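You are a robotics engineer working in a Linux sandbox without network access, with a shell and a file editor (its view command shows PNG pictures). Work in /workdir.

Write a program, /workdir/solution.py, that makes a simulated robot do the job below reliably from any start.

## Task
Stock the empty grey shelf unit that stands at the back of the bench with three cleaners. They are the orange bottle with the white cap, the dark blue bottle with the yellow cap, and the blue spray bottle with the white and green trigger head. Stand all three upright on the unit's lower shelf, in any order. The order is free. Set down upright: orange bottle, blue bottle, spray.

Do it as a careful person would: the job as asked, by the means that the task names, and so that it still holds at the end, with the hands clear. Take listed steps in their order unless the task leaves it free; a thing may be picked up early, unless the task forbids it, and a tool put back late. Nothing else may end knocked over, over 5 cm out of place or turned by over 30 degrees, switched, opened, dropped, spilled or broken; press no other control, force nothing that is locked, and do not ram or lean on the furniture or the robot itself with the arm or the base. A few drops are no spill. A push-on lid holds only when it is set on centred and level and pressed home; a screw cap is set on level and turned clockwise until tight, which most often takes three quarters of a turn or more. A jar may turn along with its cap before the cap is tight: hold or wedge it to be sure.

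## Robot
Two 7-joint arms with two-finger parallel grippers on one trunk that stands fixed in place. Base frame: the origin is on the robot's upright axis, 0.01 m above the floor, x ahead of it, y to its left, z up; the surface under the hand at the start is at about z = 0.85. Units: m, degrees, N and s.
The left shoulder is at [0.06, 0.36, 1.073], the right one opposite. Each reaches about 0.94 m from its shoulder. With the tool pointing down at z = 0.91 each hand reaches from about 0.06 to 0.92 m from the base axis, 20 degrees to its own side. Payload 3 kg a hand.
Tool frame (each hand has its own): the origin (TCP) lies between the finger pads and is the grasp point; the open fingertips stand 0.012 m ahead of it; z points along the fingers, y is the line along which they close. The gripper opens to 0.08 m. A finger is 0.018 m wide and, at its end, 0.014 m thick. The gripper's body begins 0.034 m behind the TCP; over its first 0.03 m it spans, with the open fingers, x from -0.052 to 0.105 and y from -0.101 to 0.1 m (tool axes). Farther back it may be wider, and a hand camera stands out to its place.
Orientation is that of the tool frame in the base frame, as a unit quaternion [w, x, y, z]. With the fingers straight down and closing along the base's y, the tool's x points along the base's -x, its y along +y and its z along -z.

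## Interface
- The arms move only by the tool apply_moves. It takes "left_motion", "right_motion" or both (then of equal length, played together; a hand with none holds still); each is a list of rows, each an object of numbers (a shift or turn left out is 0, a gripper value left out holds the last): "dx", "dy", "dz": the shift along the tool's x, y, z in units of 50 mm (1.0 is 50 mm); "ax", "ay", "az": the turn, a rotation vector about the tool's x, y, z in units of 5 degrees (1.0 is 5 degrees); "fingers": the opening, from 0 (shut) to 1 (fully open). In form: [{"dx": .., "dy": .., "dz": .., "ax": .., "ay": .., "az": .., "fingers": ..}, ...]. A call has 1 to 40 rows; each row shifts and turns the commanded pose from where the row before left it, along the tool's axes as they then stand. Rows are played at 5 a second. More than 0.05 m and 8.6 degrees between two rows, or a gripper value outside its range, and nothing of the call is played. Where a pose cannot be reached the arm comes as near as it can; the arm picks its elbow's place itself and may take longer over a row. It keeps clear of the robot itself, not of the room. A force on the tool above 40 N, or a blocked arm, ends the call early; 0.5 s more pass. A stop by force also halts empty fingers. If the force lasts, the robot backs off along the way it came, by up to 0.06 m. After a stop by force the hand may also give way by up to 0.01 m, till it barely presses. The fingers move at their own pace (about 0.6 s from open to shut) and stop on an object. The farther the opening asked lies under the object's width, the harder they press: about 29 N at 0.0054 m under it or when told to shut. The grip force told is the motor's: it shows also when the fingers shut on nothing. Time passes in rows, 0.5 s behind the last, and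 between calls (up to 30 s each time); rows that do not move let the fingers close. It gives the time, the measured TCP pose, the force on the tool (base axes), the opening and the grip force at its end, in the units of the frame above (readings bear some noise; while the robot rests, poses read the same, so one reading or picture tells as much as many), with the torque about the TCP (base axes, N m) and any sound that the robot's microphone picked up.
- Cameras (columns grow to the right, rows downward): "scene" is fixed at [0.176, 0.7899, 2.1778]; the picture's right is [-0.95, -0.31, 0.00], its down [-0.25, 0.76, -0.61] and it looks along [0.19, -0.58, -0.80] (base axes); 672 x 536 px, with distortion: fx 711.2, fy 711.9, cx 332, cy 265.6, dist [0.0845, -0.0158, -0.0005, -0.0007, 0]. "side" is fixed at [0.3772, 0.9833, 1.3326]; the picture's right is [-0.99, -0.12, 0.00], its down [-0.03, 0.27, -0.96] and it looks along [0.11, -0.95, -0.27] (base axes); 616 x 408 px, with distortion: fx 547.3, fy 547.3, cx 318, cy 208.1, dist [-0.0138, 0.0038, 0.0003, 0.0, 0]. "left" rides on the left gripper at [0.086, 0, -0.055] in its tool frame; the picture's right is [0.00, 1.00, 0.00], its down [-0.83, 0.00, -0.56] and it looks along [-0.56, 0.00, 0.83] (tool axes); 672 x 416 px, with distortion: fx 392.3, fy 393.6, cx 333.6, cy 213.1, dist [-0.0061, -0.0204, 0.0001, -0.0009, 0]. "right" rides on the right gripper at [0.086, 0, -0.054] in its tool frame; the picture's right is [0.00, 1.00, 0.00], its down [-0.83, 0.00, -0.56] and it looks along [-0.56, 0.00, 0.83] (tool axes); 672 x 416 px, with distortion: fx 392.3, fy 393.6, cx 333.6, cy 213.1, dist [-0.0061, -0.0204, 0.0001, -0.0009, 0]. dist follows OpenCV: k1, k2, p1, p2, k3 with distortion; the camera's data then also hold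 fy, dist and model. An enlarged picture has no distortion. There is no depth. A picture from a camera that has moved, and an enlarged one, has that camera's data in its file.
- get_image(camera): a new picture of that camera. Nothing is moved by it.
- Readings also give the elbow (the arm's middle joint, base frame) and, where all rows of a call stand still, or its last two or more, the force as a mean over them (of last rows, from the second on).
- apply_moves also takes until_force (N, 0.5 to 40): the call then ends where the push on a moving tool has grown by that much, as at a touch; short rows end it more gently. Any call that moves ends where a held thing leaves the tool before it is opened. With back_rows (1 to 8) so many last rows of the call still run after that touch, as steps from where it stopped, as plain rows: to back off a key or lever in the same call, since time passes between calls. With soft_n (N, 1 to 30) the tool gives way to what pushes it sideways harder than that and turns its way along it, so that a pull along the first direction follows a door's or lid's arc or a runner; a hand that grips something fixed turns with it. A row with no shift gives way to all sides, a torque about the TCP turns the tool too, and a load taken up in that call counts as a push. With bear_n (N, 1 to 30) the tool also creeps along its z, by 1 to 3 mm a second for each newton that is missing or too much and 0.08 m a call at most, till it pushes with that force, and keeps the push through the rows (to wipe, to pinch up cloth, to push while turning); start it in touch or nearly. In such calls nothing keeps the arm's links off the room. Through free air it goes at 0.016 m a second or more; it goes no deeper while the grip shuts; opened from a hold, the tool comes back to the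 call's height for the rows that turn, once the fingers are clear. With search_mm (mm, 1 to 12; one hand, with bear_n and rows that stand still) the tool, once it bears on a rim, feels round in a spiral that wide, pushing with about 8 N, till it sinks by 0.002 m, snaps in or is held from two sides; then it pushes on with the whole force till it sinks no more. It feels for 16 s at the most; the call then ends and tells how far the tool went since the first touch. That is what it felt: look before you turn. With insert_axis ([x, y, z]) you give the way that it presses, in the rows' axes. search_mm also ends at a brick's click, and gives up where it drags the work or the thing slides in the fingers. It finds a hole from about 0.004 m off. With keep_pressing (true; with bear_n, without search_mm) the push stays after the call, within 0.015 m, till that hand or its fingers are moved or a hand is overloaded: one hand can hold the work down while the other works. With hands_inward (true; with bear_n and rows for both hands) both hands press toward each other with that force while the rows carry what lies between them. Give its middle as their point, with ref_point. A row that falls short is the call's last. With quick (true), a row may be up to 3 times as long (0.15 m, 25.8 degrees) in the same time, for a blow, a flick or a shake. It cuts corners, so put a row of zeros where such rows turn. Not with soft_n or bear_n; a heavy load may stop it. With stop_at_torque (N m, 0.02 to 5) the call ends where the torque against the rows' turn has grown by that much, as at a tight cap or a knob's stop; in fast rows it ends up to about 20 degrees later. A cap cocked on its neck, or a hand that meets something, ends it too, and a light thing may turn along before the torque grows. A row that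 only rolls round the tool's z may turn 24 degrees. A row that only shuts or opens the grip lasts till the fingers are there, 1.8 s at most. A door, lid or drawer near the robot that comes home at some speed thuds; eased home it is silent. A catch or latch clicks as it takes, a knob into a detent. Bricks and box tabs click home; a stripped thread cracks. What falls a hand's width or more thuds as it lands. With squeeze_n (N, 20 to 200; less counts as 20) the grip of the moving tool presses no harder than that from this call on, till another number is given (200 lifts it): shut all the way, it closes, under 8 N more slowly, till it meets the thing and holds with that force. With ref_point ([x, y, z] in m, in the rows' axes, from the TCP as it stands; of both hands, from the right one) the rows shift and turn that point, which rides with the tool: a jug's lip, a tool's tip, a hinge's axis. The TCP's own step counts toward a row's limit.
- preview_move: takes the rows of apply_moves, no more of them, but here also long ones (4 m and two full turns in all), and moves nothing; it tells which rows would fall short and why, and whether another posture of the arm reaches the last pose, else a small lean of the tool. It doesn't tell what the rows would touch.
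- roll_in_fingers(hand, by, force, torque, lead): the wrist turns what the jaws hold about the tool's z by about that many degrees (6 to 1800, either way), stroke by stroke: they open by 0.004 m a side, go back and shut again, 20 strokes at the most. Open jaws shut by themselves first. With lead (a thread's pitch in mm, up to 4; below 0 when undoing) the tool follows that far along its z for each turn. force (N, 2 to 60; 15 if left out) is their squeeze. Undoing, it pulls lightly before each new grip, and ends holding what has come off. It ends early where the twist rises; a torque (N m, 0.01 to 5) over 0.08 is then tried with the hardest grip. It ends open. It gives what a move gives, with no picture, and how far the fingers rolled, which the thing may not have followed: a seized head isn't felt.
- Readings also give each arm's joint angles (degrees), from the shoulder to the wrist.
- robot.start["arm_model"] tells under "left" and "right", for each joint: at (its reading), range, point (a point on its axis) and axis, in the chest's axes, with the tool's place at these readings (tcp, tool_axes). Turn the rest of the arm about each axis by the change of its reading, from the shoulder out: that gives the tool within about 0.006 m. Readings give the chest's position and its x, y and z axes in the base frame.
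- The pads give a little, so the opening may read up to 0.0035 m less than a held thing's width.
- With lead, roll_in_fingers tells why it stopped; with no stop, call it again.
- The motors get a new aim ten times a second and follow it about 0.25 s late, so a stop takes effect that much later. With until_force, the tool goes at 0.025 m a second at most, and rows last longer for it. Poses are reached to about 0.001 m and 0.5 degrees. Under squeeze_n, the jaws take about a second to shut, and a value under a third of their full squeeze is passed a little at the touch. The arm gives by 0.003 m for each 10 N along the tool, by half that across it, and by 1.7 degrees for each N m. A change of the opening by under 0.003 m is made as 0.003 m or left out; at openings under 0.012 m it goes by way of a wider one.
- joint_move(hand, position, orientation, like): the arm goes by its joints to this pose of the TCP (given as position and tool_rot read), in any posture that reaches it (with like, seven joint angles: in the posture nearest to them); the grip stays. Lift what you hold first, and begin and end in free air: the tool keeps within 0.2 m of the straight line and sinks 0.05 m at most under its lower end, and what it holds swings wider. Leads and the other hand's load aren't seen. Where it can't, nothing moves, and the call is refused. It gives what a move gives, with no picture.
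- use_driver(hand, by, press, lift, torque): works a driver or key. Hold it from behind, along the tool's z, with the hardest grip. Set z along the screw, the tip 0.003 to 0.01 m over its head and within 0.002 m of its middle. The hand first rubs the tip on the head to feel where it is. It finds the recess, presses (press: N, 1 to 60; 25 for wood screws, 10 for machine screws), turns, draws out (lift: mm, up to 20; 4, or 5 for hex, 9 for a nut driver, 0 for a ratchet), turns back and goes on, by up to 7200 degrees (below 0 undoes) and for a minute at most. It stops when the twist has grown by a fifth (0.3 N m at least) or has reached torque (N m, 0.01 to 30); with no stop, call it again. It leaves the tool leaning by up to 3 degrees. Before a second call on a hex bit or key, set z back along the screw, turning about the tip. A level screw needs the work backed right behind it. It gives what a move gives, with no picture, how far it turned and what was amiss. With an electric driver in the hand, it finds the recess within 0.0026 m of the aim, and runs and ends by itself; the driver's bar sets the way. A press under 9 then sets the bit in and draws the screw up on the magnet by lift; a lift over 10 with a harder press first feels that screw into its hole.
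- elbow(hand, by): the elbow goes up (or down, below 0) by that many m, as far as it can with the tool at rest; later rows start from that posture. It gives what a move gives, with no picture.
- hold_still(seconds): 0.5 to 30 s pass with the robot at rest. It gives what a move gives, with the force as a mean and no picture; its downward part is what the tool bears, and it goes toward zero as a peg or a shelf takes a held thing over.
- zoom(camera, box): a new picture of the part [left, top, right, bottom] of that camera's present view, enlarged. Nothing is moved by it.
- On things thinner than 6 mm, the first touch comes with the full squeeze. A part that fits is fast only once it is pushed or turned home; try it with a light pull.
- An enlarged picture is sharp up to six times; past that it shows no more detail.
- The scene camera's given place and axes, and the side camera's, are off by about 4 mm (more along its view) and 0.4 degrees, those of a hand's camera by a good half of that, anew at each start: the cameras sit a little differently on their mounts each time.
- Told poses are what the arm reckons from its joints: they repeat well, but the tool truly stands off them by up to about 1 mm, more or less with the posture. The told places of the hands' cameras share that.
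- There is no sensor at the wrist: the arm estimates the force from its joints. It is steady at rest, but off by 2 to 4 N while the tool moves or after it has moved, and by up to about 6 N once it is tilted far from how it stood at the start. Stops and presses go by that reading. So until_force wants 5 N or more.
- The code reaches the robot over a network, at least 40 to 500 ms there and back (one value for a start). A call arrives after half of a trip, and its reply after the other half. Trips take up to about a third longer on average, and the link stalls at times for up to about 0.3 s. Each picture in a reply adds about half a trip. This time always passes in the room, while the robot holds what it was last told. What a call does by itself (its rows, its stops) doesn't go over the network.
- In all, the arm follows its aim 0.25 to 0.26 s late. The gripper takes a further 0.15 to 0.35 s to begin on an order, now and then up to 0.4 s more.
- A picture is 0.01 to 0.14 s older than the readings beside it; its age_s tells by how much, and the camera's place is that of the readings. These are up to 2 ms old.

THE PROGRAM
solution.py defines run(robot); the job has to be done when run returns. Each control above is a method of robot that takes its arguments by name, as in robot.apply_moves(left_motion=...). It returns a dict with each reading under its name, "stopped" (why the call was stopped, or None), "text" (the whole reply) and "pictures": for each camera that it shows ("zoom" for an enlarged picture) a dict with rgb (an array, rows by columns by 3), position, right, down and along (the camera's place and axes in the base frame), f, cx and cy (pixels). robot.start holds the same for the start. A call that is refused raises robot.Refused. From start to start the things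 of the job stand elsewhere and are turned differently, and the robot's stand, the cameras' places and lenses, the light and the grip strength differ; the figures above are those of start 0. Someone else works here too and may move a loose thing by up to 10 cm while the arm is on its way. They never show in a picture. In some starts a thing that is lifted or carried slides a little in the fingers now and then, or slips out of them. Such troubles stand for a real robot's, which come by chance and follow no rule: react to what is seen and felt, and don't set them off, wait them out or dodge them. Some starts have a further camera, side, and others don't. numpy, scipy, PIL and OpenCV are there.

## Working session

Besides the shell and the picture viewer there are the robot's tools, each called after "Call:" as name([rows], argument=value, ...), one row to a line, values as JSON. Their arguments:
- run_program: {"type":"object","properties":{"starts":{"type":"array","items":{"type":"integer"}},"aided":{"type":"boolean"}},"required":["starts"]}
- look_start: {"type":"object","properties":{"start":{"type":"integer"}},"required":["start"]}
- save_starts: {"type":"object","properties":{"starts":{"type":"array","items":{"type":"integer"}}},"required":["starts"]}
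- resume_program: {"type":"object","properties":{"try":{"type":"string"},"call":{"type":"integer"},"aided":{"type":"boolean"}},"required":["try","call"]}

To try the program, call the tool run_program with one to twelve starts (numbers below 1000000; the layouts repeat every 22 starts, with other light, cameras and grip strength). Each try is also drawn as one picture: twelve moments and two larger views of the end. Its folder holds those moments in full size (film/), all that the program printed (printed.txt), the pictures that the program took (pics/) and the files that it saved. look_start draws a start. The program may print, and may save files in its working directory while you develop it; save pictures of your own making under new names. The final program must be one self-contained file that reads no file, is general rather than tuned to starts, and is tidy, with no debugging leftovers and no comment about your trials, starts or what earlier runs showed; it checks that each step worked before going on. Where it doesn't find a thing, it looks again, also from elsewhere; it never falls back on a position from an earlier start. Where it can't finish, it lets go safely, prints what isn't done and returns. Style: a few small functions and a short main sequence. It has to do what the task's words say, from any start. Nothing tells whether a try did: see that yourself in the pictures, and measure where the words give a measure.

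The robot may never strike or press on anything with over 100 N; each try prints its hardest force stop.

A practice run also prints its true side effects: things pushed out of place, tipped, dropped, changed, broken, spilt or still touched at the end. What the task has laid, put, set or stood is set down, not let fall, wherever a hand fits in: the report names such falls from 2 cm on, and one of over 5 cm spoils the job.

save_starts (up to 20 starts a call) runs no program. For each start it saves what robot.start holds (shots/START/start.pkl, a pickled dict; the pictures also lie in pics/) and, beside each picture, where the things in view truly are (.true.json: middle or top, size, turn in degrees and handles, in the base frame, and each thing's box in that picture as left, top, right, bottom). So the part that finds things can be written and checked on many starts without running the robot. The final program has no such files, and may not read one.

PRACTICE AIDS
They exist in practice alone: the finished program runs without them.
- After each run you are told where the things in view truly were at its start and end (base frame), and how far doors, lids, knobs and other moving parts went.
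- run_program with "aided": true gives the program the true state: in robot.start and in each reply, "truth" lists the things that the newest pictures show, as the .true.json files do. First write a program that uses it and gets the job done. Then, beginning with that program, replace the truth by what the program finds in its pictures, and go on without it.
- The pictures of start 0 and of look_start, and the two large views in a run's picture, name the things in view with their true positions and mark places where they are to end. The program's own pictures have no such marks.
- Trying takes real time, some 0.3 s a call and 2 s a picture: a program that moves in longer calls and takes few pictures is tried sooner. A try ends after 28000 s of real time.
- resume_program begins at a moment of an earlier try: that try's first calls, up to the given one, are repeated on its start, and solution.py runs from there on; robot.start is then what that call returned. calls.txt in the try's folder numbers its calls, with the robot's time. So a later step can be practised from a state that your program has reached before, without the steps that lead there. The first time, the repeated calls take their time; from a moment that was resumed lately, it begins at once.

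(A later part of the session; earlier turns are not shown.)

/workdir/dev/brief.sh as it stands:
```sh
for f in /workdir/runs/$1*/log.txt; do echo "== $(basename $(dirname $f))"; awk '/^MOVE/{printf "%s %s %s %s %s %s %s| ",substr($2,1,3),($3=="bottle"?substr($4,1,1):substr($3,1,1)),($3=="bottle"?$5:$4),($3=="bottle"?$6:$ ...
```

Call:
run_program(starts=[111], aided=true)

```text
start 111: the program ran to its end; ended at 915 s after 514 calls; force stops 0; side effects: glass spray tipped; picture: runs/028_start111/film.png
truly, at the start (base frame, m): bathroom cleaner bottle middle [0.392, 0.109, 0.969], turned -4.0 degrees; lower display shelf top [0.925, -0.073, 0.926], turned -92.0 degrees; toilet gel bottle middle [0.393, 0.014, 0.95], turned 67.0 degrees; glass cleaner spray middle [0.753, -0.088, 0.985], turned 10.0 degrees; bathroom cleaner cap middle [0.392, 0.109, 1.071], turned -4.0 degrees; toilet gel cap middle [0.393, 0.014, 1.051], turned 67.0 degrees; front glass spray trigger middle [0.722, -0.093, 1.07], turned to -0.0 degrees (shut 0.0, open 20.0); boxed bulb middle [0.717, -0.311, 0.914], turned -80.0 degrees; print key middle [0.743, -0.517, 0.958], slid to -0.0 (shut 0.0, open 0.002); clear key middle [0.741, -0.572, 0.958], slid to -0.0 (shut 0.0, open 0.002)
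truly, at the end (base frame, m): bathroom cleaner bottle middle [0.392, 0.109, 0.969], turned -4.0 degrees; lower display shelf top [0.925, -0.073, 0.926], turned -92.0 degrees; toilet gel bottle middle [0.393, 0.014, 0.95], turned 67.0 degrees; glass cleaner spray middle [0.436, -0.297, 0.88], turned -27.0 degrees; bathroom cleaner cap middle [0.392, 0.109, 1.071], turned -4.0 degrees
truly, parts that move: front glass spray trigger turns from 0 (shut) to 20 (open) degrees: -0 at the start, -0 to -0 on the way, -0 at the end; print key slides from 0 (shut) to 2 (open) mm: -0 at the start, -0 to -0 on the way, -0 at the end; clear key slides from 0 (shut) to 2 (open) mm: -0 at the start, -0 to -0 on the way, -0 at the end
Not on the lower shelf: orange bottle, blue bottle, spray
```

```bash
cd /workdir/dev; cp solution_v027.py ../solution.py; awk '/SURVEY/{n++} n<=2' ../runs/028_start111/log.txt | cut -c1-200 | head -30;  bash brief.sh 028 | sed -E 's/SURVEY(.{9}).*\| spr/\1 spr/; s/ \| box.*//'
```

```text
SURVEY c10 ev1 n=6 ora up [-541.  159.  -70.] err[-2. -0. -6.] 14 | blu up [-534.   60.  -70.] err[-1. -4. -6.] 2 | spr up [-166.  -23.  -70.] err[-6. -6. -6.] 5 | box[ 8. -4.]
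MOVE spray right h15>57 d65>65 z1.093 cost 0.27 to [-200.  125.  -70.] 2s
   homed
   c14 t=26.6 z=1.093 gap=0.0799 g=0 Fz=-0.1 rel=[  -1.    4. -108.] yaw=-5 tilt=0
   c15 t=28.4 z=1.093 gap=0.0241 g=43 Fz=0.4 rel=[  -2.    1. -108.] yaw=0 tilt=0
   c16 t=30.2 z=1.123 gap=0.0241 g=43 Fz=-5.7 rel=[  -2.    1. -108.] yaw=0 tilt=1
   c17 t=33.5 z=1.123 gap=0.0241 g=43 Fz=-5.5 rel=[  -1.    1. -108.] yaw=0 tilt=0
   c18 t=36.9 z=1.123 gap=0.0241 g=43 Fz=-4.1 rel=[  -2.    1. -108.] yaw=0 tilt=1
   c19 t=39.2 z=1.093 gap=0.0241 g=43 Fz=-2.4 rel=[  -2.    0. -107.] yaw=1 tilt=1 touch
   c20 t=40.7 z=1.093 gap=0.0799 g=0 Fz=-0.3 rel=[  -3.   -0. -108.] yaw=1 tilt=0
   c21 t=42.3 z=1.157 gap=0.0799 g=0 Fz=-1.1 rel=[  27.   -1. -172.] yaw=1 tilt=0
   c22 t=47.0 z=1.449 gap=0.0799 g=0 Fz=-2.5 rel=[ 533.  215. -464.] yaw=38 tilt=0
SURVEY c32 ev3 n=6 ora up [-537.  159.  -70.] err[ 3. -1. -6.] 14 | blu up [-529.   64.  -70.] err[ 5. -1. -6.] -3 | spr up [-198.  120.  -70.] err[-1. -9. -6.] 2 | box[ 8. -4.]
MOVE spray right h60>41 d35>35 z0.955 cost 0.30 to [-10. 125.   0.] 1s
   homed
   c36 t=70.6 z=0.954 gap=0.0799 g=0 Fz=0.2 rel=[23.  3. 31.] yaw=-2 tilt=0
   c37 t=72.4 z=0.954 gap=0.0428 g=43 Fz=0.1 rel=[23.  1. 31.] yaw=-2 tilt=0
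   STOP call 38 stopped in row 5 (right hand): the held thing left the tool; the commanded pose is now the
   c38 t=73.7 z=0.977 gap=0.0331 g=0 Fz=0.5 rel=[43. -1. 16.] yaw=2 tilt=17
   c39 t=74.7 z=0.977 gap=0.0799 g=0 Fz=0.3 rel=[15.  0. 12.] yaw=2 tilt=5
   c40 t=76.2 z=0.977 gap=0.0799 g=0 Fz=1.2 rel=[72.  1.  8.] yaw=2 tilt=0
   c41 t=81.5 z=1.450 gap=0.0799 g=0 Fz=0.1 rel=[ 518.  202. -465.] yaw=42 tilt=0
== 028_start111
spr r h15>57 d65>65   2s| spr r h60>41 d35>35   1s| 
   STOP call 38 stopped in row 5 (right hand): the held thing left the tool; the
   c38 t=73.7 z=0.977 gap=0.0331 g=0 Fz=0.5 rel=[43. -1. 16.] yaw=2 tilt=17
spr r h64>31 d35>35   1s| 
   STOP call 57 stopped in row 4 (right hand): the held thing left the tool; the
   c57 t=107.5 z=0.972 gap=0.0360 g=1 Fz=-2.4 rel=[37.  0. 17.] yaw=-1 tilt=6
spr r h65>31 d35>35   1s| 
   STOP call 85 stopped in row 4 (right hand): the held thing left the tool; the
   c85 t=155.2 z=0.973 gap=0.0328 g=1 Fz=1.2 rel=[38.  1. 16.] yaw=-0 tilt=6
spr r h67>57 d22>22   2s| spr r h60>41 d35>35   1s| 
   STOP call 135 stopped in row 4 (right hand): the held thing left the tool; th
   c135 t=244.4 z=0.970 gap=0.0360 g=2 Fz=0.4 rel=[34.  1. 17.] yaw=0 tilt=3
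spr r h63>57 d22>22   3s| 
 c179 ev1 spr FALLEN [-152.   19.  -41.] tilt 88 true 91 err[-9. -6.  4.]
spr l h-2>42 d65>65 RAKE  1s| 
   NOT THERE

 c196 ev1 spr FALLEN [-151.   19.  -43.] tilt 88 true 91 err[-9. -5.  3.]
spr l h-1>43 d65>65 RAKE  1s| 
 c215 ev1 spr FALLEN [-97.  42. -40.] tilt 91 true 91 err[ -6. -13.  -2.]
spr l h53>75 d90>90 RAKE  9s| 
 c234 ev1 spr FALLEN [-86.  79. -42.] tilt 88 true 91 err[ -4. -11.   1.]
spr r h-5>60 d82>83   7s| 
 c258 ev2 spr FALLEN [-192.    7.  -50.] tilt 86 true 91 err[ -2. -11.  -2.]
spr r h22>60 d86>83   4s| 
 c290 ev2 spr FALLEN [-411. -146.  -44.] tilt 90 true 91 err[ 6. -9. -4.]
spr r h60>60 d82>169   1s| 
   NOT THERE

 c314 ev2 spr FALLEN [-411. -147.  -47.] tilt 90 true 91 err[ 5. -9. -5.]
spr r h60>60 d82>169   1s| 
   STOP call 322 stopped in row 5 (right hand): the held thing left the tool; th
   c322 t=602.0 z=0.963 gap=0.0400 g=0 Fz=-1.8 rel=[ -3.  38. -84.] yaw=-91 tilt=92

 c335 ev2 spr FALLEN [-433. -142.  -59.] tilt 87 true 91 err[ -3. -19. -10.]
spr r h55>55 d93>177   1s| 
   NOT THERE

 c350 ev2 spr FALLEN [-432. -143.  -60.] tilt 86 true 91 err[ -4. -19. -11.]
spr r h55>55 d94>177   1s| 
 c376 ev2 spr FALLEN [-462.  -84.  -60.] tilt 87 true 91 err[ -4. -18. -12.]
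spr r h57>60 d100>101   2s| 
   NOT THERE

 c391 ev3 spr FALLEN [-462.  -82.  -59.] tilt 87 true 91 err[ -3. -16. -10.]
spr r h58>60 d100>101   2s| 
 c412 ev3 spr FALLEN [-417. -151.  -58.] tilt 88 true 91 err[ -2. -20. -12.]
spr r h60>60 d90>177   1s| 
   NOT THERE

 c426 ev3 spr FALLEN [-417. -151.  -61.] tilt 87 true 91 err[ -2. -20. -13.]
spr r h60>60 d90>177   1s| 
   STOP call 432 stopped in row 9 (right hand): the held thing left the tool; th
   c432 t=789.9 z=0.911 gap=0.0263 g=0 Fz=-1.7 rel=[ 43.  11. -32.] yaw=-87 tilt=91

 c445 ev3 spr FALLEN [-416. -149.  -60.] tilt 87 true 91 err[ -2. -20. -13.]
spr r h60>60 d82>169   1s| 
   NOT THERE

 c460 ev3 spr FALLEN [-416. -150.  -61.] tilt 86 true 91 err[ -3. -20. -13.]
spr r h59>59 d79>162   1s| 
   NOT THERE

 c484 ev3 spr FALLEN [-413. -139.  -52.] tilt 88 true 91 err[  3. -11.  -7.]
spr r h60>60 d90>91   1s| 
   NOT THERE

 c499 ev4 spr FALLEN [-415. -149.  -60.] tilt 87 true 91 err[ -2. -19. -12.]
spr r h59>59 d82>169   1s| 
   NOT THERE

 c514 ev4 spr FALLEN [-416. -149.  -59.] tilt 87 true 91 err[ -2. -19. -12.]
```

```bash
cd /workdir/dev; wc -l motion.py vision.py main.py; cat motion.py
```

```text
  457 motion.py
  215 vision.py
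  170 main.py
  842 total
"""Stands three cleaners upright on the lower shelf of the shelf unit.

The hand cameras survey the bench; one collision-free move is planned from what they show and is carried out;
then the bench is surveyed again, until all three bottles are seen standing on the shelf.
"""
import contextlib
import itertools
from collections import namedtuple

import cv2
import numpy as np
from scipy.spatial.transform import Rotation

# ---------------------------------------------------------------- shapes

HANDS = {"left": 1, "right": -1}
UP = np.array([0.0, 0.0, 1.0])

# The shelf unit in its own frame: origin on the lower board's middle, x inward, y to the left.
LOWER, HEADROOM, TOP, FRONT, BACK, SIDE = 0.07, 0.311, 0.43, -0.079, 0.08, 0.308
ROOM = [((-0.66, 0.3), (-2, 0.34), (-0.2, -LOWER)),           # bench
        ((FRONT, BACK), (-SIDE, SIDE), (-LOWER, 0)),          # lower board
        ((FRONT, BACK), (-SIDE, SIDE), (HEADROOM, TOP)),      # upper board
        ((FRONT, BACK), (SIDE - .01, SIDE), (-LOWER, TOP)),   # side panels
        ((FRONT, BACK), (-SIDE, .01 - SIDE), (-LOWER, TOP)),
        ((BACK, 0.3), (-2, 2), (-1, 1)),                      # wall
        ((-0.34, 0.3), (0.6, 2), (-1, 1.2)),                  # racking
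        ((-0.25, 0.1), (-0.7, -0.41), (-LOWER, 0.15))]        # labeller
PITCH = 0.125

# A grip on a standing bottle: height over its foot, stand-off from its axis, dip of the tool, headings against
# its wide side, and a penalty. Only grips on the flat faces fit under the upper board.
Grip = namedtuple("Grip", "height standoff dip headings penalty")
ALONG, ASKEW, ACROSS, ROUND = (0, 180), (-12, 12, 168, 192), (70, 90, 110, 250, 270, 290), tuple(range(0, 360, 30))
# Boxes (middle, half sizes) round it, its grips when it stands, and those (height, dip) on its neck when it lies.
Bottle = namedtuple("Bottle", "boxes faces tops necks")
BOTTLES = {
    "orange bottle": Bottle(
        boxes=[((0, 0, .099), (.044, .023, .099)), ((0, 0, .215), (.019, .019, .015))],
        faces=[Grip(.160, .019, 22, ALONG, 0), Grip(.168, .020, 35, ALONG, .1), Grip(.168, .020, 35, ASKEW, 2)],
        tops=[Grip(.210, 0, 90, ROUND, .1), Grip(.210, 0, 65, ROUND, .2), Grip(.212, 0, 40, ROUND, .4)],
        necks=[(.212, dip) for dip in (40, 30, 20, 10, 0, -10)]),
    "blue bottle": Bottle(
        boxes=[((0, 0, .07), (.04, .023, .07)), ((0, 0, .178), (.022, .016, .038))],
        faces=[Grip(.112, .013, 22, ALONG, 0), Grip(.112, .020, 35, ALONG, .1), Grip(.112, .020, 35, ASKEW, 2)],
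        tops=[Grip(.188, 0, 90, ROUND, .2), Grip(.187, 0, 65, ROUND, .2), Grip(.184, 0, 40, ROUND, .3)],
        necks=[(.184, dip) for dip in (40, 30, 20, 10, 0, -10)] + [(.15, 15), (.15, 0)]),
    "spray": Bottle(
        boxes=[((0, 0, .095), (.042, .024, .095)), ((-.008, 0, .224), (.051, .016, .034))],
        faces=[Grip(.108, .016, 22, ALONG, 0), Grip(.105, .023, 35, ALONG, .1), Grip(.105, .023, 35, ASKEW, 2)],
        tops=[Grip(.239, 0, 90, ALONG, .1), Grip(.243, 0, 65, ALONG, .2), Grip(.162, .004, 18, ACROSS, .5)],
        necks=[(.16, dip) for dip in (15, 8, 0, -10)] + [(.145, 8), (.145, 0), (.145, -10)]),
}

# The hand as balls (x, y, z, radius) in its tool frame: body, camera, box, wrist; and the open fingers.
HAND = np.array([(0, y, z, r) for y in (-.08, -.04, 0, .04, .08) for z, r in ((-.055, .023), (-.078, .028))]
                + [(.09, 0, -.066, .023), (.05, 0, -.085, .02), (-.036, 0, -.054, .021), (-.036, 0, -.076, .021)]
                + [(0, 0, z, .048) for z in (-.125, -.165, -.205, -.25)] + [(0, -.055, -.12, .035)]
                + [(0, s * y, z, r) for s in (-1, 1) for y, z, r in ((.047, 0, .006), (.053, -.02, .01))])


# ---------------------------------------------------------------- geometry
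# A tool pose is (x, y, z, heading, dip): the fingers always close along a level line.
# A place is (origin, axes); a bottle's origin is the middle of its foot.

def spin(degrees):
    c, s = np.cos(np.radians(degrees)), np.sin(np.radians(degrees))
    return np.array([[c, -s, 0], [s, c, 0], [0, 0, 1]])


def wrap(degrees):
    return (degrees + 180) % 360 - 180


def bearing(vector):
    return np.degrees(np.arctan2(vector[1], vector[0]))


def grid(*ranges):
    return np.stack(np.meshgrid(*ranges), -1).reshape(-1, len(ranges))


def tool_axes(poses):
    h, d = np.radians(poses[..., 3]), np.radians(poses[..., 4])
    z = np.stack([np.cos(h) * np.cos(d), np.sin(h) * np.cos(d), -np.sin(d)], -1)
    y = np.stack([-np.sin(h), np.cos(h), 0 * h], -1)
    return np.stack([np.cross(y, z), y, z], -1)


def between(keys, step=0.03, turn=6.0):
    """Poses along straight lines through the key poses, at most a step and a turn apart."""
    poses = [np.array(keys[0], float)]
    for a, b in zip(keys, keys[1:]):
        rows = max(np.linalg.norm(b[:3] - a[:3]) / step, np.linalg.norm(b[3:] - a[3:]) / turn)
        poses += list(np.linspace(a, b, int(np.ceil(rows)) + 1)[1:])
    return np.array(poses)


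def shifted(pose, by):
    return pose + np.r_[by, 0, 0]


def mirrored(pose, hand):
    return np.multiply(pose, (1, HANDS[hand], 1, HANDS[hand], 1))


def upright(place):
    return place[1][2, 2] > 0.985


def waist(place):
    return place[0] + 0.13 * place[1][:, 2]


def local(point, shelf):
    return (point[:3] - shelf[0]) @ shelf[1]


def on_bench(x, y, shelf):
    return shelf[0] + shelf[1] @ (x, y, -LOWER)


def shelved(place, shelf):
    x, y, z = local(place[0], shelf)
    return upright(place) and FRONT + 0.025 < x < BACK and abs(y) < SIDE and abs(z) < 0.015


def placed(balls, origins, axes):
    """The balls of a moving frame at all of its places."""
    middles = origins[:, None] + balls[:, :3] @ axes.transpose(0, 2, 1)
    return np.c_[middles.reshape(-1, 3), np.tile(balls[:, 3], len(origins))]


def gaps(balls, boxes):
    """For each box (middle, axes, half sizes), the least distance of the balls from it."""
    outside = np.array([np.abs((balls[:, :3] - middle) @ axes) - half for middle, axes, half in boxes])
    return (np.linalg.norm(np.maximum(outside, 0), axis=2) + np.minimum(outside.max(2), 0) - balls[:, 3]).min(1)


def boxes_at(place, boxes):
    return [(place[0] + place[1] @ middle, place[1], np.array(half)) for middle, half in boxes]


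def hand_balls(poses):
    return placed(HAND, poses[:, :3], tool_axes(poses))


def bottle_balls(name):
    return np.array([(middle[0] + x, 0, middle[2] + z, thick) for middle, (wide, thick, tall) in BOTTLES[name].boxes
                     for x in np.linspace(-1, 1, 3) * (wide - thick)
                     for z in np.linspace(-1, 1, 4) * max(tall - thick, 0)])


class Arm:
    """The kinematics of one arm, to tell beforehand whether it can follow a path."""

    def __init__(self, start, hand):
        model = start["arm_model"][hand]
        self.zero, self.limits = np.radians(model["at"]), np.radians(model["range"])
        self.points = np.array(model["point"]) + start["chest position"]
        self.axes = np.array(model["axis"]) / np.linalg.norm(model["axis"], axis=1, keepdims=True)
        self.tcp, self.tool = np.add(model["tcp"], start["chest position"]), np.array(model["tool_axes"]).T
        self.rest = self.follow(self.zero, between([np.r_[self.tcp, 0, 90], mirrored(PARK, hand)]))[-1]

    def forward(self, angles):
        turns = Rotation.from_rotvec(self.axes * (angles - self.zero)[:, None]).as_matrix()
        R, t, points, axes = np.eye(3), np.zeros(3), [], []
        for point, axis, turn in zip(self.points, self.axes, turns):
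            points.append(R @ point + t)
            axes.append(R @ axis)
            R = R @ turn
            t = points[-1] - R @ point
        return R @ self.tcp + t, R @ self.tool, np.array(points), np.array(axes)

    def follow(self, angles, poses):
        """Joint angles along the poses, or None where a joint nears its limit or the reach ends."""
        track = []
        for pose, aim in zip(poses, tool_axes(poses)):
            for _ in range(8):
                p, R, points, axes = self.forward(angles)
                error = np.r_[pose[:3] - p, 0.3 * cv2.Rodrigues(aim @ R.T)[0].ravel()]
                if np.linalg.norm(error) < 0.002:
                    break
                J = np.c_[np.cross(axes, p - points), 0.3 * axes].T
                angles = angles + J.T @ np.linalg.solve(J @ J.T + 1e-4 * np.eye(6), error)
            else:
                return None
            room = np.degrees(np.minimum(angles - self.limits[:, 0], self.limits[:, 1] - angles))
            if room.min() < 6 or np.degrees(angles[3]) < 38:
                return None
            track.append(angles)
        return np.array(track)

    def balls(self, angles):
        _, _, points, axes = self.forward(angles)
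        wrist = [(*(points[5] + s * axes[5]), 0.058) for s in (-0.06, 0, 0.06)]
        return np.array(wrist + [(*p, 0.08) for p in np.linspace(points[5], points[3], 6)[1:]])


# ---------------------------------------------------------------- planning

PARK = (0.30, 0.33, 1.45, -20, 100)
LOW, MARGIN = 0.03, 0.012
# The robot's own parts as the left arm meets them, in the base frame.
OWN_SHOULDER = [((.04, .36, .9), (.13, .13, .3))]
OTHER_ARM = [((.02, -.36, 1), (.16, .13, .5)), ((.2, -.36, 1.65), (.22, .16, .24))]
World = namedtuple("World", "shelf places clutter tried", defaults=[()])
# carry: the tool's key poses from the grip to the set-down. pinch: false where the shut fingers only push.
Move = namedtuple("Move", "name hand carry cost pinch", defaults=[True])


def way_out(pose, hand, shelf):
    """Key poses from a grip back to the parking pose: off the bottle, clear of the shelf unit, up."""
    way = tool_axes(pose)[:, 2]
    if way[2] > -0.62:
        way = way * (1, 1, 0) / np.hypot(*way[:2])
    back = shifted(pose, -0.07 * way)
    out = shifted(back, -shelf[1][:, 0] * max(local(back, shelf)[0] + 0.23, 0))
    return [back, out, np.r_[out[:2], shelf[0][2] + 0.32, out[3:]], mirrored(PARK, hand)]


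def grip_pose(foot, heading, grip):
    return np.r_[foot + spin(heading) @ (-grip.standoff, 0, grip.height), heading, grip.dip]


def natural(heading, hand):
    """The heading within the turn that this hand's wrist is likeliest to reach."""
    return wrap(heading + 30 * HANDS[hand]) - 30 * HANDS[hand]


def in_range(pose, hand):
    return -135 < pose[3] * HANDS[hand] < 75


def holds(name, world, arms, grips):
    """The ways (hand, grip, pose, penalty) in which these arms can get at a standing bottle and lift it."""
    foot, axes = world.places[name]
    found = []
    for hand, grip in itertools.product(arms, grips):
        for turn in grip.headings:
            take = grip_pose(foot, natural(bearing(axes[:, 0]) + turn, hand), grip)
            if in_range(take, hand) and works(Move(name, hand, [take, shifted(take, LOW * UP), take], 0), world, arms):
                found.append((hand, grip, take, grip.penalty + 0.3 * abs(np.sin(np.radians(turn)))))
    return found


def routes(start, end):
    """Ways across the bench from one pose to another: low and straight, low with a bend, or over everything."""
    a, b = shifted(start, LOW * UP), shifted(end, LOW * UP)
    yield [a, b], 0
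    for side in (-0.1, 0.1):
        yield [a, shifted((a + b) / 2, spin(bearing(b - a)) @ (0, side, 0)), b], 0.25
    for lift, risk in ((0.095, 0.5), (0.29, 5)):
        yield [shifted(start, lift * UP), shifted(end, lift * UP)], risk


def shelvings(name, ways, world):
    """Moves that take a standing bottle by its flat faces and set it on the lower board."""
    origin, axes = world.shelf
    for (hand, grip, take, penalty), slot, slant in itertools.product(ways, open_slots(world), (4, 14, 24, 34, 44)):
        if grip in BOTTLES[name].faces:
            put = grip_pose(origin + axes @ (-0.01, slot, 0), bearing(axes[:, 0]) - slant * HANDS[hand], grip)
            over = shifted(put, 0.024 * UP)
            before = shifted(over, -0.145 * axes[:, 0])
            cost = penalty + np.linalg.norm(before[:2] - take[:2]) + (abs(put[3] - take[3]) + slant) / 400
            for route, risk in routes(take, np.r_[before[:2], take[2:]]):
                yield Move(name, hand, [take, *route, before, over, put], cost + risk)


def shifts(name, ways, world, goal):
    """Moves that set a standing bottle down elsewhere on the bench."""
    for (hand, grip, take, penalty), flip in itertools.product(ways, (0, 180)):
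        turn = wrap(bearing(goal[1][:, 0]) - bearing(world.places[name][1][:, 0]) + flip)
        put = grip_pose(goal[0], take[3] + turn, grip)
        if in_range(put, hand):
            for route, risk in routes(take, put):
                yield Move(name, hand, [take, *route, put], penalty + risk + abs(turn) / 600)


def lying(name, world):
    """How a fallen bottle lies: the lower edge of its foot, the bearing of its head from there, and its rise."""
    foot, axis = world.places[name][0], world.places[name][1][:, 2]
    floor = world.shelf[0][2] - (LOWER if foot[2] < world.shelf[0][2] else 0)
    rise = np.degrees(np.arcsin(axis[2])) if abs(axis[2]) > 0.06 else 0
    return np.r_[foot[:2] + 0.021 * axis[2] * axis[:2] / np.hypot(*axis[:2]), floor], bearing(axis), rise


def by_the_neck(name, stages):
    """Moves that lead a fallen bottle by its neck through these ways of lying."""
    toward = stages[0][1]
    for hand, (neck, dip), sense in itertools.product(HANDS, BOTTLES[name].necks, (-1, 1)):
        carry = []
        for edge, aim, rise in stages:
            ahead, up, _ = spin(rise) @ (neck, 0.021, 0)
            heading = natural(toward + 90 + 90 * sense, hand) + aim - toward
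            carry.append(np.r_[edge + spin(aim) @ (ahead, 0, up), heading, 90 + sense * (rise - dip)])
        if all(in_range(pose, hand) for pose in carry):
            yield Move(name, hand, carry + carry[-1:], max(abs(pose[4] - 90) for pose in carry) / 200 - 10 * neck + 3)


def raising(name, world, arms):
    """A move that tips a fallen bottle up about the edge of its foot."""
    edge, toward, rise = lying(name, world)
    x, y, _ = local(edge, world.shelf)
    if -0.62 < x < -0.12 and -0.6 < y < 0.3:
        return cheapest(by_the_neck(name, [(edge, toward, r) for r in np.linspace(rise, 87, 7)]), world, arms)


def dragging(name, world, arms):
    """A move that drags a fallen bottle to where it can be raised."""
    edge, toward, rise = lying(name, world)
    lifted = [(edge, toward, rise), (edge, toward, rise + 5)]
    goals = [(on_bench(x, y, world.shelf) - 0.1 * spin(aim)[:, 0], toward + wrap(aim - toward))
             for x, y, aim in grid((-.53, -.46, -.39, -.32), np.arange(-.24, .25, .08), (-120, -90, -60, 60, 90, 120))]
    if cheapest(by_the_neck(name, lifted), world, arms):
        for goal, aim in sorted(goals, key=lambda g: np.linalg.norm(g[0] - edge) + abs(g[1] - toward) / 300):
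            stages = lifted + [(np.r_[goal[:2], edge[2]], aim, rise + 5), (goal, aim, 1)]
            move = cheapest(by_the_neck(name, stages), world, arms)
            if move and raising(name, after(move, world), arms):
                return move


def raking(name, world, arms):
    """A move that hooks the shut fingers behind a fallen bottle and swings it away from the shelf unit."""
    (foot, axes), moves = world.places[name], []
    # Where along the bottle the fingers go, how far off its axis, and about where along it the bottle then turns.
    hooks = (BOTTLES[name].necks[0][0], 0.042, 0.03), (0.11, 0.066, -0.3), (0.04, 0.066, 0.2)
    for hand, (along, off, pivot), side, slant, dip, length in itertools.product(
            HANDS, hooks, (-1, 1), range(-60, 61, 15), (56, 65, 90), (0.05, 0.1)):
        pull, turn = bearing(axes[:, 2]) + 90 * side, side * np.degrees(length / (along - pivot))
        hook = np.r_[foot + along * axes[:, 2] + spin(pull) @ (-off, 0, 0.009), natural(pull + 180 + slant, hand), dip]
        hinge = foot + pivot * axes[:, 2]
        end = np.r_[hinge + spin(turn) @ (hook[:3] - hinge), hook[3] + turn, dip]
        if abs(wrap(pull - bearing(world.shelf[1][:, 0]))) > 115 and in_range(hook, hand):
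            cost = abs(slant) / 900 - length - along
            moves.append(Move(name, hand, [hook, end, shifted(end, 0.06 * UP)], cost, pinch=False))
    return cheapest(moves, world, arms) if local(waist((foot, axes)), world.shelf)[0] > -0.24 else None


def carried(place, poses):
    """The places of a bottle along poses, gripped at the first of them."""
    turns = tool_axes(poses) @ tool_axes(poses[0]).T
    return poses[:, :3] + turns @ (place[0] - poses[0, :3]), turns @ place[1]


def after(move, world):
    """The world as this move would leave it."""
    feet, axes = carried(world.places[move.name], np.array(move.carry))
    return world._replace(places={**world.places, move.name: (feet[-1], axes[-1])})


def obstacles(name, world):
    """Boxes round everything but this bottle; the bench and the lower board come first."""
    room = boxes_at(world.shelf, [(np.mean(spans, 1), np.ptp(spans, axis=1) / 2) for spans in ROOM])
    others = [box for other, place in world.places.items() if other != name
              for box in boxes_at(place, BOTTLES[other].boxes)]
    return room + world.clutter + others


def load_clear(move, world, things):
    """Whether the bottle stays over the bench and comes no closer to anything than the margin, or than it is now."""
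    for keys, near in ((move.carry[:-1], things[1:2]), (move.carry, things[2:])):
        feet, axes = carried(world.places[move.name], between(keys))
        load = placed(bottle_balls(move.name), feet, axes)
        at_rest = gaps(load[:len(load) // len(feet)], near)
        if np.any(gaps(load, near) < np.minimum(MARGIN, at_rest - 0.003)):
            return False
    x, y, _ = ((feet + 0.1 * axes[:, :, 2] - world.shelf[0]) @ world.shelf[1]).T
    return x.min() > min(x[0], -0.58) - 0.01 and y.max() < max(y[0], 0.26) + 0.01


def arm_clear(move, world, things, arm):
    """Whether the arm can go to the bottle, carry it and come back with the hand and the forearm clear."""
    name, hand, carry = move[:3]
    come, leave = way_out(carry[0], hand, world.shelf)[::-1], way_out(carry[-1], hand, world.shelf)
    for keys, own in ((come, world.places[name]), (leave, after(move, world).places[name])):
        if gaps(hand_balls(between(keys)), boxes_at(own, BOTTLES[name].boxes)).min() < 0.005:
            return False
    poses = between(come + carry + leave)
    body, margin = hand_balls(poses), MARGIN if move.pinch else 0.002
    track = arm.follow(arm.rest, poses) if gaps(body, things).min() >= margin else None
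    if track is None:
        return False
    links, side = np.vstack([arm.balls(angles) for angles in track]), (np.zeros(3), np.diag([1, HANDS[hand], 1]))
    return (gaps(links, things).min() >= MARGIN and gaps(body, boxes_at(side, OWN_SHOULDER)).min() > 0
            and gaps(np.vstack([body, links]), boxes_at(side, OTHER_ARM)).min() > 0)


def repeats(move, tried):
    return sum(np.all(np.abs(other.carry[0] - move.carry[0]) < (.01, .01, .005, 5, 3)) for other in tried)


def works(move, world, arms):
    """Whether the move is free of collisions and its grip hasn't already been tried twice."""
    things = obstacles(move.name, world)
    return (repeats(move, world.tried) < 2 and load_clear(move, world, things)
            and arm_clear(move, world, things, arms[move.hand]))


def cheapest(moves, world, arms, limit=np.inf):
    return next((m for m in sorted(moves, key=lambda m: m.cost) if m.cost < limit and works(m, world, arms)), None)


def open_slots(world):
    """The slot nearest the robot's midline comes first, then neighbours: the hand needs room on its outer side."""
    filled = [local(place[0], world.shelf)[1] for place in world.places.values() if shelved(place, world.shelf)]
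    if not filled:
        return [PITCH * np.clip(np.round(-world.shelf[0][1] / PITCH), -1, 1)]
    beside = np.clip([y + step for y in filled for step in (-PITCH, PITCH)], -0.18, 0.18)
    return [y for y in beside if np.abs(np.subtract(filled, y)).min() > 0.11]


def all_holds(world, arms):
    return {name: holds(name, world, arms, BOTTLES[name].faces + BOTTLES[name].tops)
            for name, place in world.places.items() if upright(place) and not shelved(place, world.shelf)}


def ready(name, hand, goal, world, arms):
    """Whether this hand could shelve the bottle from there, even if it stood turned a little."""
    worlds = [world._replace(places={**world.places, name: (goal[0], goal[1] @ spin(turn))}) for turn in (0, -6, 6)]
    arm, grips = {hand: arms[hand]}, BOTTLES[name].faces[:2]
    return all(cheapest(shelvings(name, holds(name, w, arm, grips), w), w, arm, limit=1) for w in worlds)


def toward_shelf(world, arms, ways, limit):
    """A move that shelves a bottle, or else one that sets it before the shelf, turned so that the next move can."""
    move = cheapest([m for name in ways for m in shelvings(name, ways[name], world)], world, arms, limit)
    goals, middle = [], np.mean(open_slots(world) or [0])
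    for name, hand, x, y, slant in itertools.product(
            ways, HANDS, (-.2, -.27, -.35), (-.14, -.07, 0, .07, .14), (42, 60, 22)):
        goal = on_bench(x, middle + y, world.shelf), world.shelf[1] @ spin(-slant * HANDS[hand])
        goals.append((np.linalg.norm(goal[0] - world.places[name][0]) + np.hypot(x + .2, y), name, hand, goal))
    for _, name, hand, goal in sorted(goals, key=lambda g: g[0]):
        if not move and ways[name] and ready(name, hand, goal, world, arms):
            move = cheapest(shifts(name, ways[name], world, goal), world, arms, limit)
    return move


def out_of_the_way(world, arms, ways, limit):
    """A move that sets a bottle aside so that one of them can go toward the shelf."""
    rng = np.random.default_rng(0)
    for _, name in itertools.product(range(8), ways):
        spot = on_bench(rng.uniform(-.56, -.2), rng.uniform(-.38, .26), world.shelf)
        move = cheapest(shifts(name, ways[name], world, (spot, spin(rng.uniform(0, 180)))), world, arms, limit)
        if move and toward_shelf(after(move, world), arms, all_holds(after(move, world), arms), limit):
            return move


def next_move(world, arms):
    """Fallen bottles come first; then the moves of least risk. None when nothing is left or nothing is possible."""
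    move, ways = None, all_holds(world, arms)
    for plan, name in itertools.product((raising, dragging, raking), world.places):
        move = move or (not upright(world.places[name]) and plan(name, world, arms))
    for plan, limit in ((toward_shelf, 2), (toward_shelf, 5), (out_of_the_way, 5),
                        (toward_shelf, np.inf), (out_of_the_way, np.inf)):
        move = move or plan(world, arms, ways, limit)
    return move
```

```bash
cd /workdir/dev; cat main.py; cat hooks.py; cat build.py
```

```text
from vision import *

# ---------------------------------------------------------------- acting

OPEN = 0.08
SURVEY = [(0.28, 0.30, 1.52, -42, 84), (0.44, 0.40, 1.50, -88, 85), (0.42, 0.22, 1.42, -18, 72)]
ELSEWHERE = [(0.50, 0.20, 1.37, -10, 62), (0.38, 0.20, 1.47, -10, 103), (0.40, 0.30, 1.47, 40, 90)]
# Metres and degrees a row. A load goes slowly, so that the hand can stop before it pushes over a bottle that slipped.
BRISK, STEADY, GENTLE = (0.04, 7), (0.02, 5), (0.006, 2)


class Rig:
    """The robot with its latest readings, moved in tool poses."""

    def __init__(self, robot):
        self.robot, self.now, self.whites = robot, robot.start, {}
        self.arms = {hand: Arm(robot.start, hand) for hand in HANDS}

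    def frame(self, hand):
        w, *xyz = self.now[hand + "_tool_rot"]
        return np.array(self.now[hand + "_position"]), Rotation.from_quat([*xyz, w]).as_matrix()

    def pose(self, hand):
        position, axes = self.frame(hand)
        heading = natural(bearing(axes[:, 1]) - 90, hand)
        ahead, _, rise = axes[:, 2] @ spin(heading)
        return np.r_[position, heading, 90 + bearing((-rise, -ahead))]

    def distance(self, hand, pose):
        return np.linalg.norm(self.frame(hand)[0] - pose[:3])

    def gap(self, hand):
        return self.now[hand + "_finger_gap"]

    def holding(self, hand):
        return self.now[hand + "_grip_force"] > 5 and 0.012 < self.gap(hand) < 0.07

    def rows(self, hand, poses):
        """The steps from where the hand is through the poses, and one more to settle."""
        (position, axes), rows = self.frame(hand), []
        for pose, aim in zip(poses, tool_axes(poses)):
            shift = (pose[:3] - position) @ axes / 0.05
            turn = Rotation.from_matrix(axes.T @ aim).as_rotvec(degrees=True) / 5
            parts = 1 + int(max(np.linalg.norm(shift), np.linalg.norm(turn) / 1.7))
            rows += [dict(zip(("dx", "dy", "dz", "ax", "ay", "az"), (np.r_[shift, turn] / parts).tolist()))] * parts
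            position, axes = pose[:3], aim
        rows.append({"dx": 0})
        if self.holding(hand):
            # Fingers aimed a little under the width hold firmly, but don't shoot a sliding bottle out as shut ones do.
            rows[0]["fingers"] = (self.gap(hand) - 0.0065) / OPEN
        return rows

    def play(self, paths, **options):
        """Moves one hand or both along equally long paths; tells whether they got to the end without a stop."""
        for first in range(1, max(map(len, paths.values())), 32):
            parts = {hand: poses[first:first + 32] for hand, poses in paths.items()}
            motions = {hand + "_motion": self.rows(hand, part) for hand, part in parts.items()}
            self.now = self.robot.apply_moves(**motions, **options)
            if self.now["stopped"] or any(self.distance(hand, part[-1]) > 0.015 for hand, part in parts.items()):
                return False
        return True

    def go(self, hand, keys, pace, **options):
        return self.play({hand: between([self.pose(hand), *keys], *pace)}, **options)

    def both_to(self, pose):
        ends = {hand: [self.pose(hand), mirrored(pose, hand)] for hand in HANDS}
        count = max(len(between(keys, *BRISK)) for keys in ends.values())
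        return self.play({hand: np.linspace(*ends[hand], count) for hand in HANDS})

    def fingers(self, hand, gap):
        if abs(self.gap(hand) - gap) > 0.003:
            self.now = self.robot.apply_moves(**{hand + "_motion": [{"fingers": gap / OPEN}]})

    def home(self, hand):
        """Puts the parked arm into the posture that its moves are planned from; tells whether it is near that."""
        rest, park = np.degrees(self.arms[hand].rest), mirrored(PARK, hand)
        if np.abs(rest - self.now[hand + "_joint angles"]).max() > 3:
            *xyz, w = Rotation.from_matrix(tool_axes(park)).as_quat().tolist()
            with contextlib.suppress(self.robot.Refused):
                self.now = self.robot.joint_move(hand=hand, position=park[:3].tolist(), orientation=[w, *xyz],
                                                 like=rest.tolist())
        return np.abs(rest - self.now[hand + "_joint angles"]).max() < 20

    def look(self, hand):
        picture = self.robot.get_image(camera=hand)["pictures"][hand]
        return View(picture, self.whites.setdefault(hand, white_of(picture)))


def survey(rig, shelf=None):
    """Looks the bench and the shelf over, also from elsewhere if something is missed. Returns the world and views."""
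    views = []
    for poses in (SURVEY, ELSEWHERE):
        for pose in poses:
            rig.both_to(pose)
            views += [rig.look(hand) for hand in HANDS]
        shelf = shelf or find_shelf(views)
        places, clutter = (find_bottles(views, shelf), find_carton(views, shelf)) if shelf else ({}, [])
        if clutter and len(places) == len(BOTTLES):
            break
    rig.both_to(PARK)
    return World(shelf, places, clutter), views


def still_there(view, name, place):
    return fit_bottle([view], name, place, [0.005])[1] > 0.17


def take(rig, move, world, views, confirmed):
    """Goes to the bottle and takes hold of it. Returns the poses to carry it through, or None.

    It stops short if a close look misses the bottle, unless two surveys in a row have confirmed its place.
    """
    name, hand, carry = move[:3]
    back, out, up, _ = way_out(carry[0], hand, world.shelf)
    rig.fingers(hand, OPEN if move.pinch else 0)
    if not (rig.home(hand) and rig.go(hand, [up, out, back], BRISK)):
        return None
    close, seen = rig.look(hand), world.places[name]
    if not confirmed and not still_there(close, name, seen):
        return None
    error = (waist(fit_bottle(views + [close], name, seen, (.008, .006, .004, .004))[0]) - waist(seen)) * (1, 1, 0)
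    back, grip, *carry = [shifted(pose, error) for pose in [back, *carry]]
    if not rig.go(hand, [back, grip], GENTLE, until_force=15):
        return None
    rig.fingers(hand, 0)
    return carry if rig.holding(hand) == move.pinch else None


def bring(rig, hand, carry):
    """Carries the bottle and sets it down by feel: at its goal, or back on the bench if it slides or is blocked."""
    width, start, way_back = rig.gap(hand), rig.pose(hand), []
    for pose in between([start, *carry[:-1]], 0.1, 30)[1:]:
        if abs(rig.gap(hand) - width) > 0.0025 or not rig.go(hand, [pose], GENTLE):
            if rig.holding(hand):
                rig.go(hand, way_back, GENTLE)
            break
        way_back = [pose] + (way_back if pose[2] > start[2] + LOW + 0.004 else [])
    for _ in range(2):
        if rig.holding(hand) and rig.distance(hand, carry[-1]) > 0.008:
            rig.go(hand, [shifted(rig.pose(hand), -0.31 * UP)], GENTLE, until_force=8)


def let_go(rig, hand, shelf):
    """Opens the fingers and parks the hand; tells whether it came free."""
    for _ in range(3):
        rig.fingers(hand, OPEN)
        back, *rest = way_out(rig.pose(hand), hand, shelf)
        if rig.go(hand, [back], STEADY) and rig.go(hand, rest, BRISK):
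            return True
    return False


def run(robot):
    rig, tried = Rig(robot), []
    world, views = survey(rig)
    while world.shelf and len(tried) < 24 and (move := next_move(world._replace(tried=tried), rig.arms)):
        carry = take(rig, move, world, views, confirmed=repeats(move, tried[-1:]) > 0)
        tried.append(move)
        if carry and move.pinch:
            bring(rig, move.hand, carry)
        elif carry:
            rig.go(move.hand, carry, GENTLE)
        if not let_go(rig, move.hand, world.shelf):
            print(f"The {move.hand} hand is open but can't be drawn back.")
            break
        views.clear()
        world, views = survey(rig, world.shelf)
    missing = [name for name in BOTTLES if name not in world.places or not shelved(world.places[name], world.shelf)]
    print("Not on the lower shelf: " + ", ".join(missing) if missing else "All three stand on the lower shelf.")

# ---------------------------------------------------------------- DEV HOOKS
import pickle, time, traceback
NAMES={'orange bottle':'bathroom cleaner bottle','blue bottle':'toilet gel bottle','spray':'glass cleaner spray'}
LOG=open('log.txt','w'); TRUE={}; EVENTS=[]; STATE={'held':None,'hand':None,'calls':0}
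np.set_printoptions(precision=0,suppress=True,linewidth=200)
def log(*a): print(*a,file=LOG,flush=True)
class Spy:
    def __init__(self,robot):
        self.r=robot; self.start=robot.start; self.Refused=robot.Refused; self.note(robot.start)
    def note(self,r):
        for t in r.get('truth',[]):
            o=TRUE.get(t['name'])
            if o and 'size' in t and 'centre' in t and 'cap' not in t['name'] and 'trigger' not in t['name'] and np.linalg.norm(np.subtract(o['centre'],t['centre']))>0.003 and t['name']!=NAMES.get(STATE['held']):
                log('   MOVED',t['name'],o['centre'],o['yaw'],'->',t['centre'],t['yaw'],t.get('tilt'),'t',r.get('time'))
            TRUE[t['name']]=t
    def __getattr__(self,k):
        f=getattr(self.r,k)
        def call(**kw):
            r=f(**kw); STATE['calls']+=1; self.note(r)
            if r.get('stopped') and 'as much as was asked' not in r['stopped']: log('   STOP call',STATE['calls'],r['stopped'][:90])
            if k=='joint_move': log('   homed')
            if k=='apply_moves' and STATE['held'] and STATE['hand']+'_motion' in kw:
                h=STATE['hand']; t=TRUE.get(NAMES[STATE['held']]); s=f"   c{STATE['calls']} t={r['time']} z={r[h+'_position'][2]:.3f} gap={r[h+'_finger_gap']:.4f} g={r[h+'_grip_force']:.0f} Fz={r[h+'_ft_force'][2]}"
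                if t:
                    w,*xyz=r[h+'_tool_rot']; A=Rotation.from_quat([*xyz,w]).as_matrix(); hd=bearing(A[:,1])-90
                    s+=f" rel={spin(hd).T@(np.array(t['centre'])-r[h+'_position'])*1000} yaw={wrap(t['yaw']-hd):.0f} tilt={t['tilt']}"
                log(s+(' touch' if r['stopped'] and 'until_force' in kw else ''))
            return r
        return call
def true_foot(n):
    t=TRUE[NAMES[n]]; p=np.array([*t['centre'][:2],t['foot_top_z'][0]])
    return p+(spin(t['yaw'])[:,0]*0.0085 if n=='spray' else 0)
_View=View
class View(_View):
    def __init__(self,p,w): super().__init__(p,w); self.picture,self.white=p,w
def dump(kind,**kw):
    EVENTS.append(kind); pickle.dump(dict(kw,truth=dict(TRUE)),open(f'ev{len(EVENTS):02d}_{kind}.pkl','wb'))
def pack(views): return [({**v.picture,'rgb':cv2.imencode('.png',v.picture['rgb'])[1]},v.white) for v in views]
_survey,_take,_let_go,_next_move,_run,_still=survey,take,let_go,next_move,run,still_there
def survey(rig,shelf=None):
    W,views=_survey(rig,shelf); dump('survey',views=pack(views),world=tuple(W)); out=[]
    for n in BOTTLES:
        if n not in W.places: out.append(n[:3]+' NOT FOUND'); continue
        p=W.places[n]; s=f"{n[:3]} {'SHELF' if shelved(p,W.shelf) else 'up' if upright(p) else 'FALLEN'} {local(p[0],W.shelf)*1000}"
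        if NAMES[n] in TRUE:
            t=TRUE[NAMES[n]]
            if t['tilt']<5: s+=f" err{(p[0]-true_foot(n))*1000} {(bearing(p[1][:,0])-t['yaw']+90)%180-90:.0f}"
            else: s+=f" tilt {np.degrees(np.arccos(min(1,p[1][2,2]))):.0f} true {t['tilt']} err{(p[0]+p[1][:,2]*t['size'][2]/2-t['centre'])*1000}"
        out.append(s)
    if 'boxed bulb' in TRUE and W.clutter: out.append(f"box{(W.clutter[0][0]-TRUE['boxed bulb']['centre'])[:2]*1000}")
    log(f'SURVEY c{STATE["calls"]} ev{len(EVENTS)} n={len(views)}',' | '.join(out)); return W,views
def next_move(W,arms):
    t0=time.time(); m=_next_move(W,arms)
    if m: c=m.carry; log(f"MOVE {m.name} {m.hand} h{c[0][3]:.0f}>{c[-1][3]:.0f} d{c[0][4]:.0f}>{c[-1][4]:.0f} z{c[0][2]:.3f} {'' if m.pinch else 'RAKE '}cost {m.cost:.2f} to {local(after(m,W).places[m.name][0],W.shelf)*1000} {time.time()-t0:.0f}s")
    return m
def still_there(view,name,place):
    dump('close',views=pack([view]),name=name,place=place); r=_still(view,name,place); STATE['held']=name
    if not r: log('   NOT THERE')
    return r
def take(rig,move,W,views,confirmed):
    c=confirmed
    STATE['hand']=move.hand; STATE['move']=move
    if c: STATE['held']=move.name
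    return _take(rig,move,W,views,c)
def let_go(rig,hand,shelf):
    r=_let_go(rig,hand,shelf); STATE["held"]=None; return r
def run(robot):
    try: _run(Spy(robot))
    except Exception: log(traceback.format_exc()); raise
import sys,re
parts=[open('/workdir/dev/'+f).read() for f in ('motion.py','vision.py','main.py')]
s='\n\n'.join(re.sub(r'^from (motion|vision) import \*\n\n','',p) for p in parts)
for f in sys.argv[1:]: s+=open('/workdir/dev/'+f).read()
open('/workdir/solution.py','w').write(s); print(len(s.split('\n')),'lines')
```

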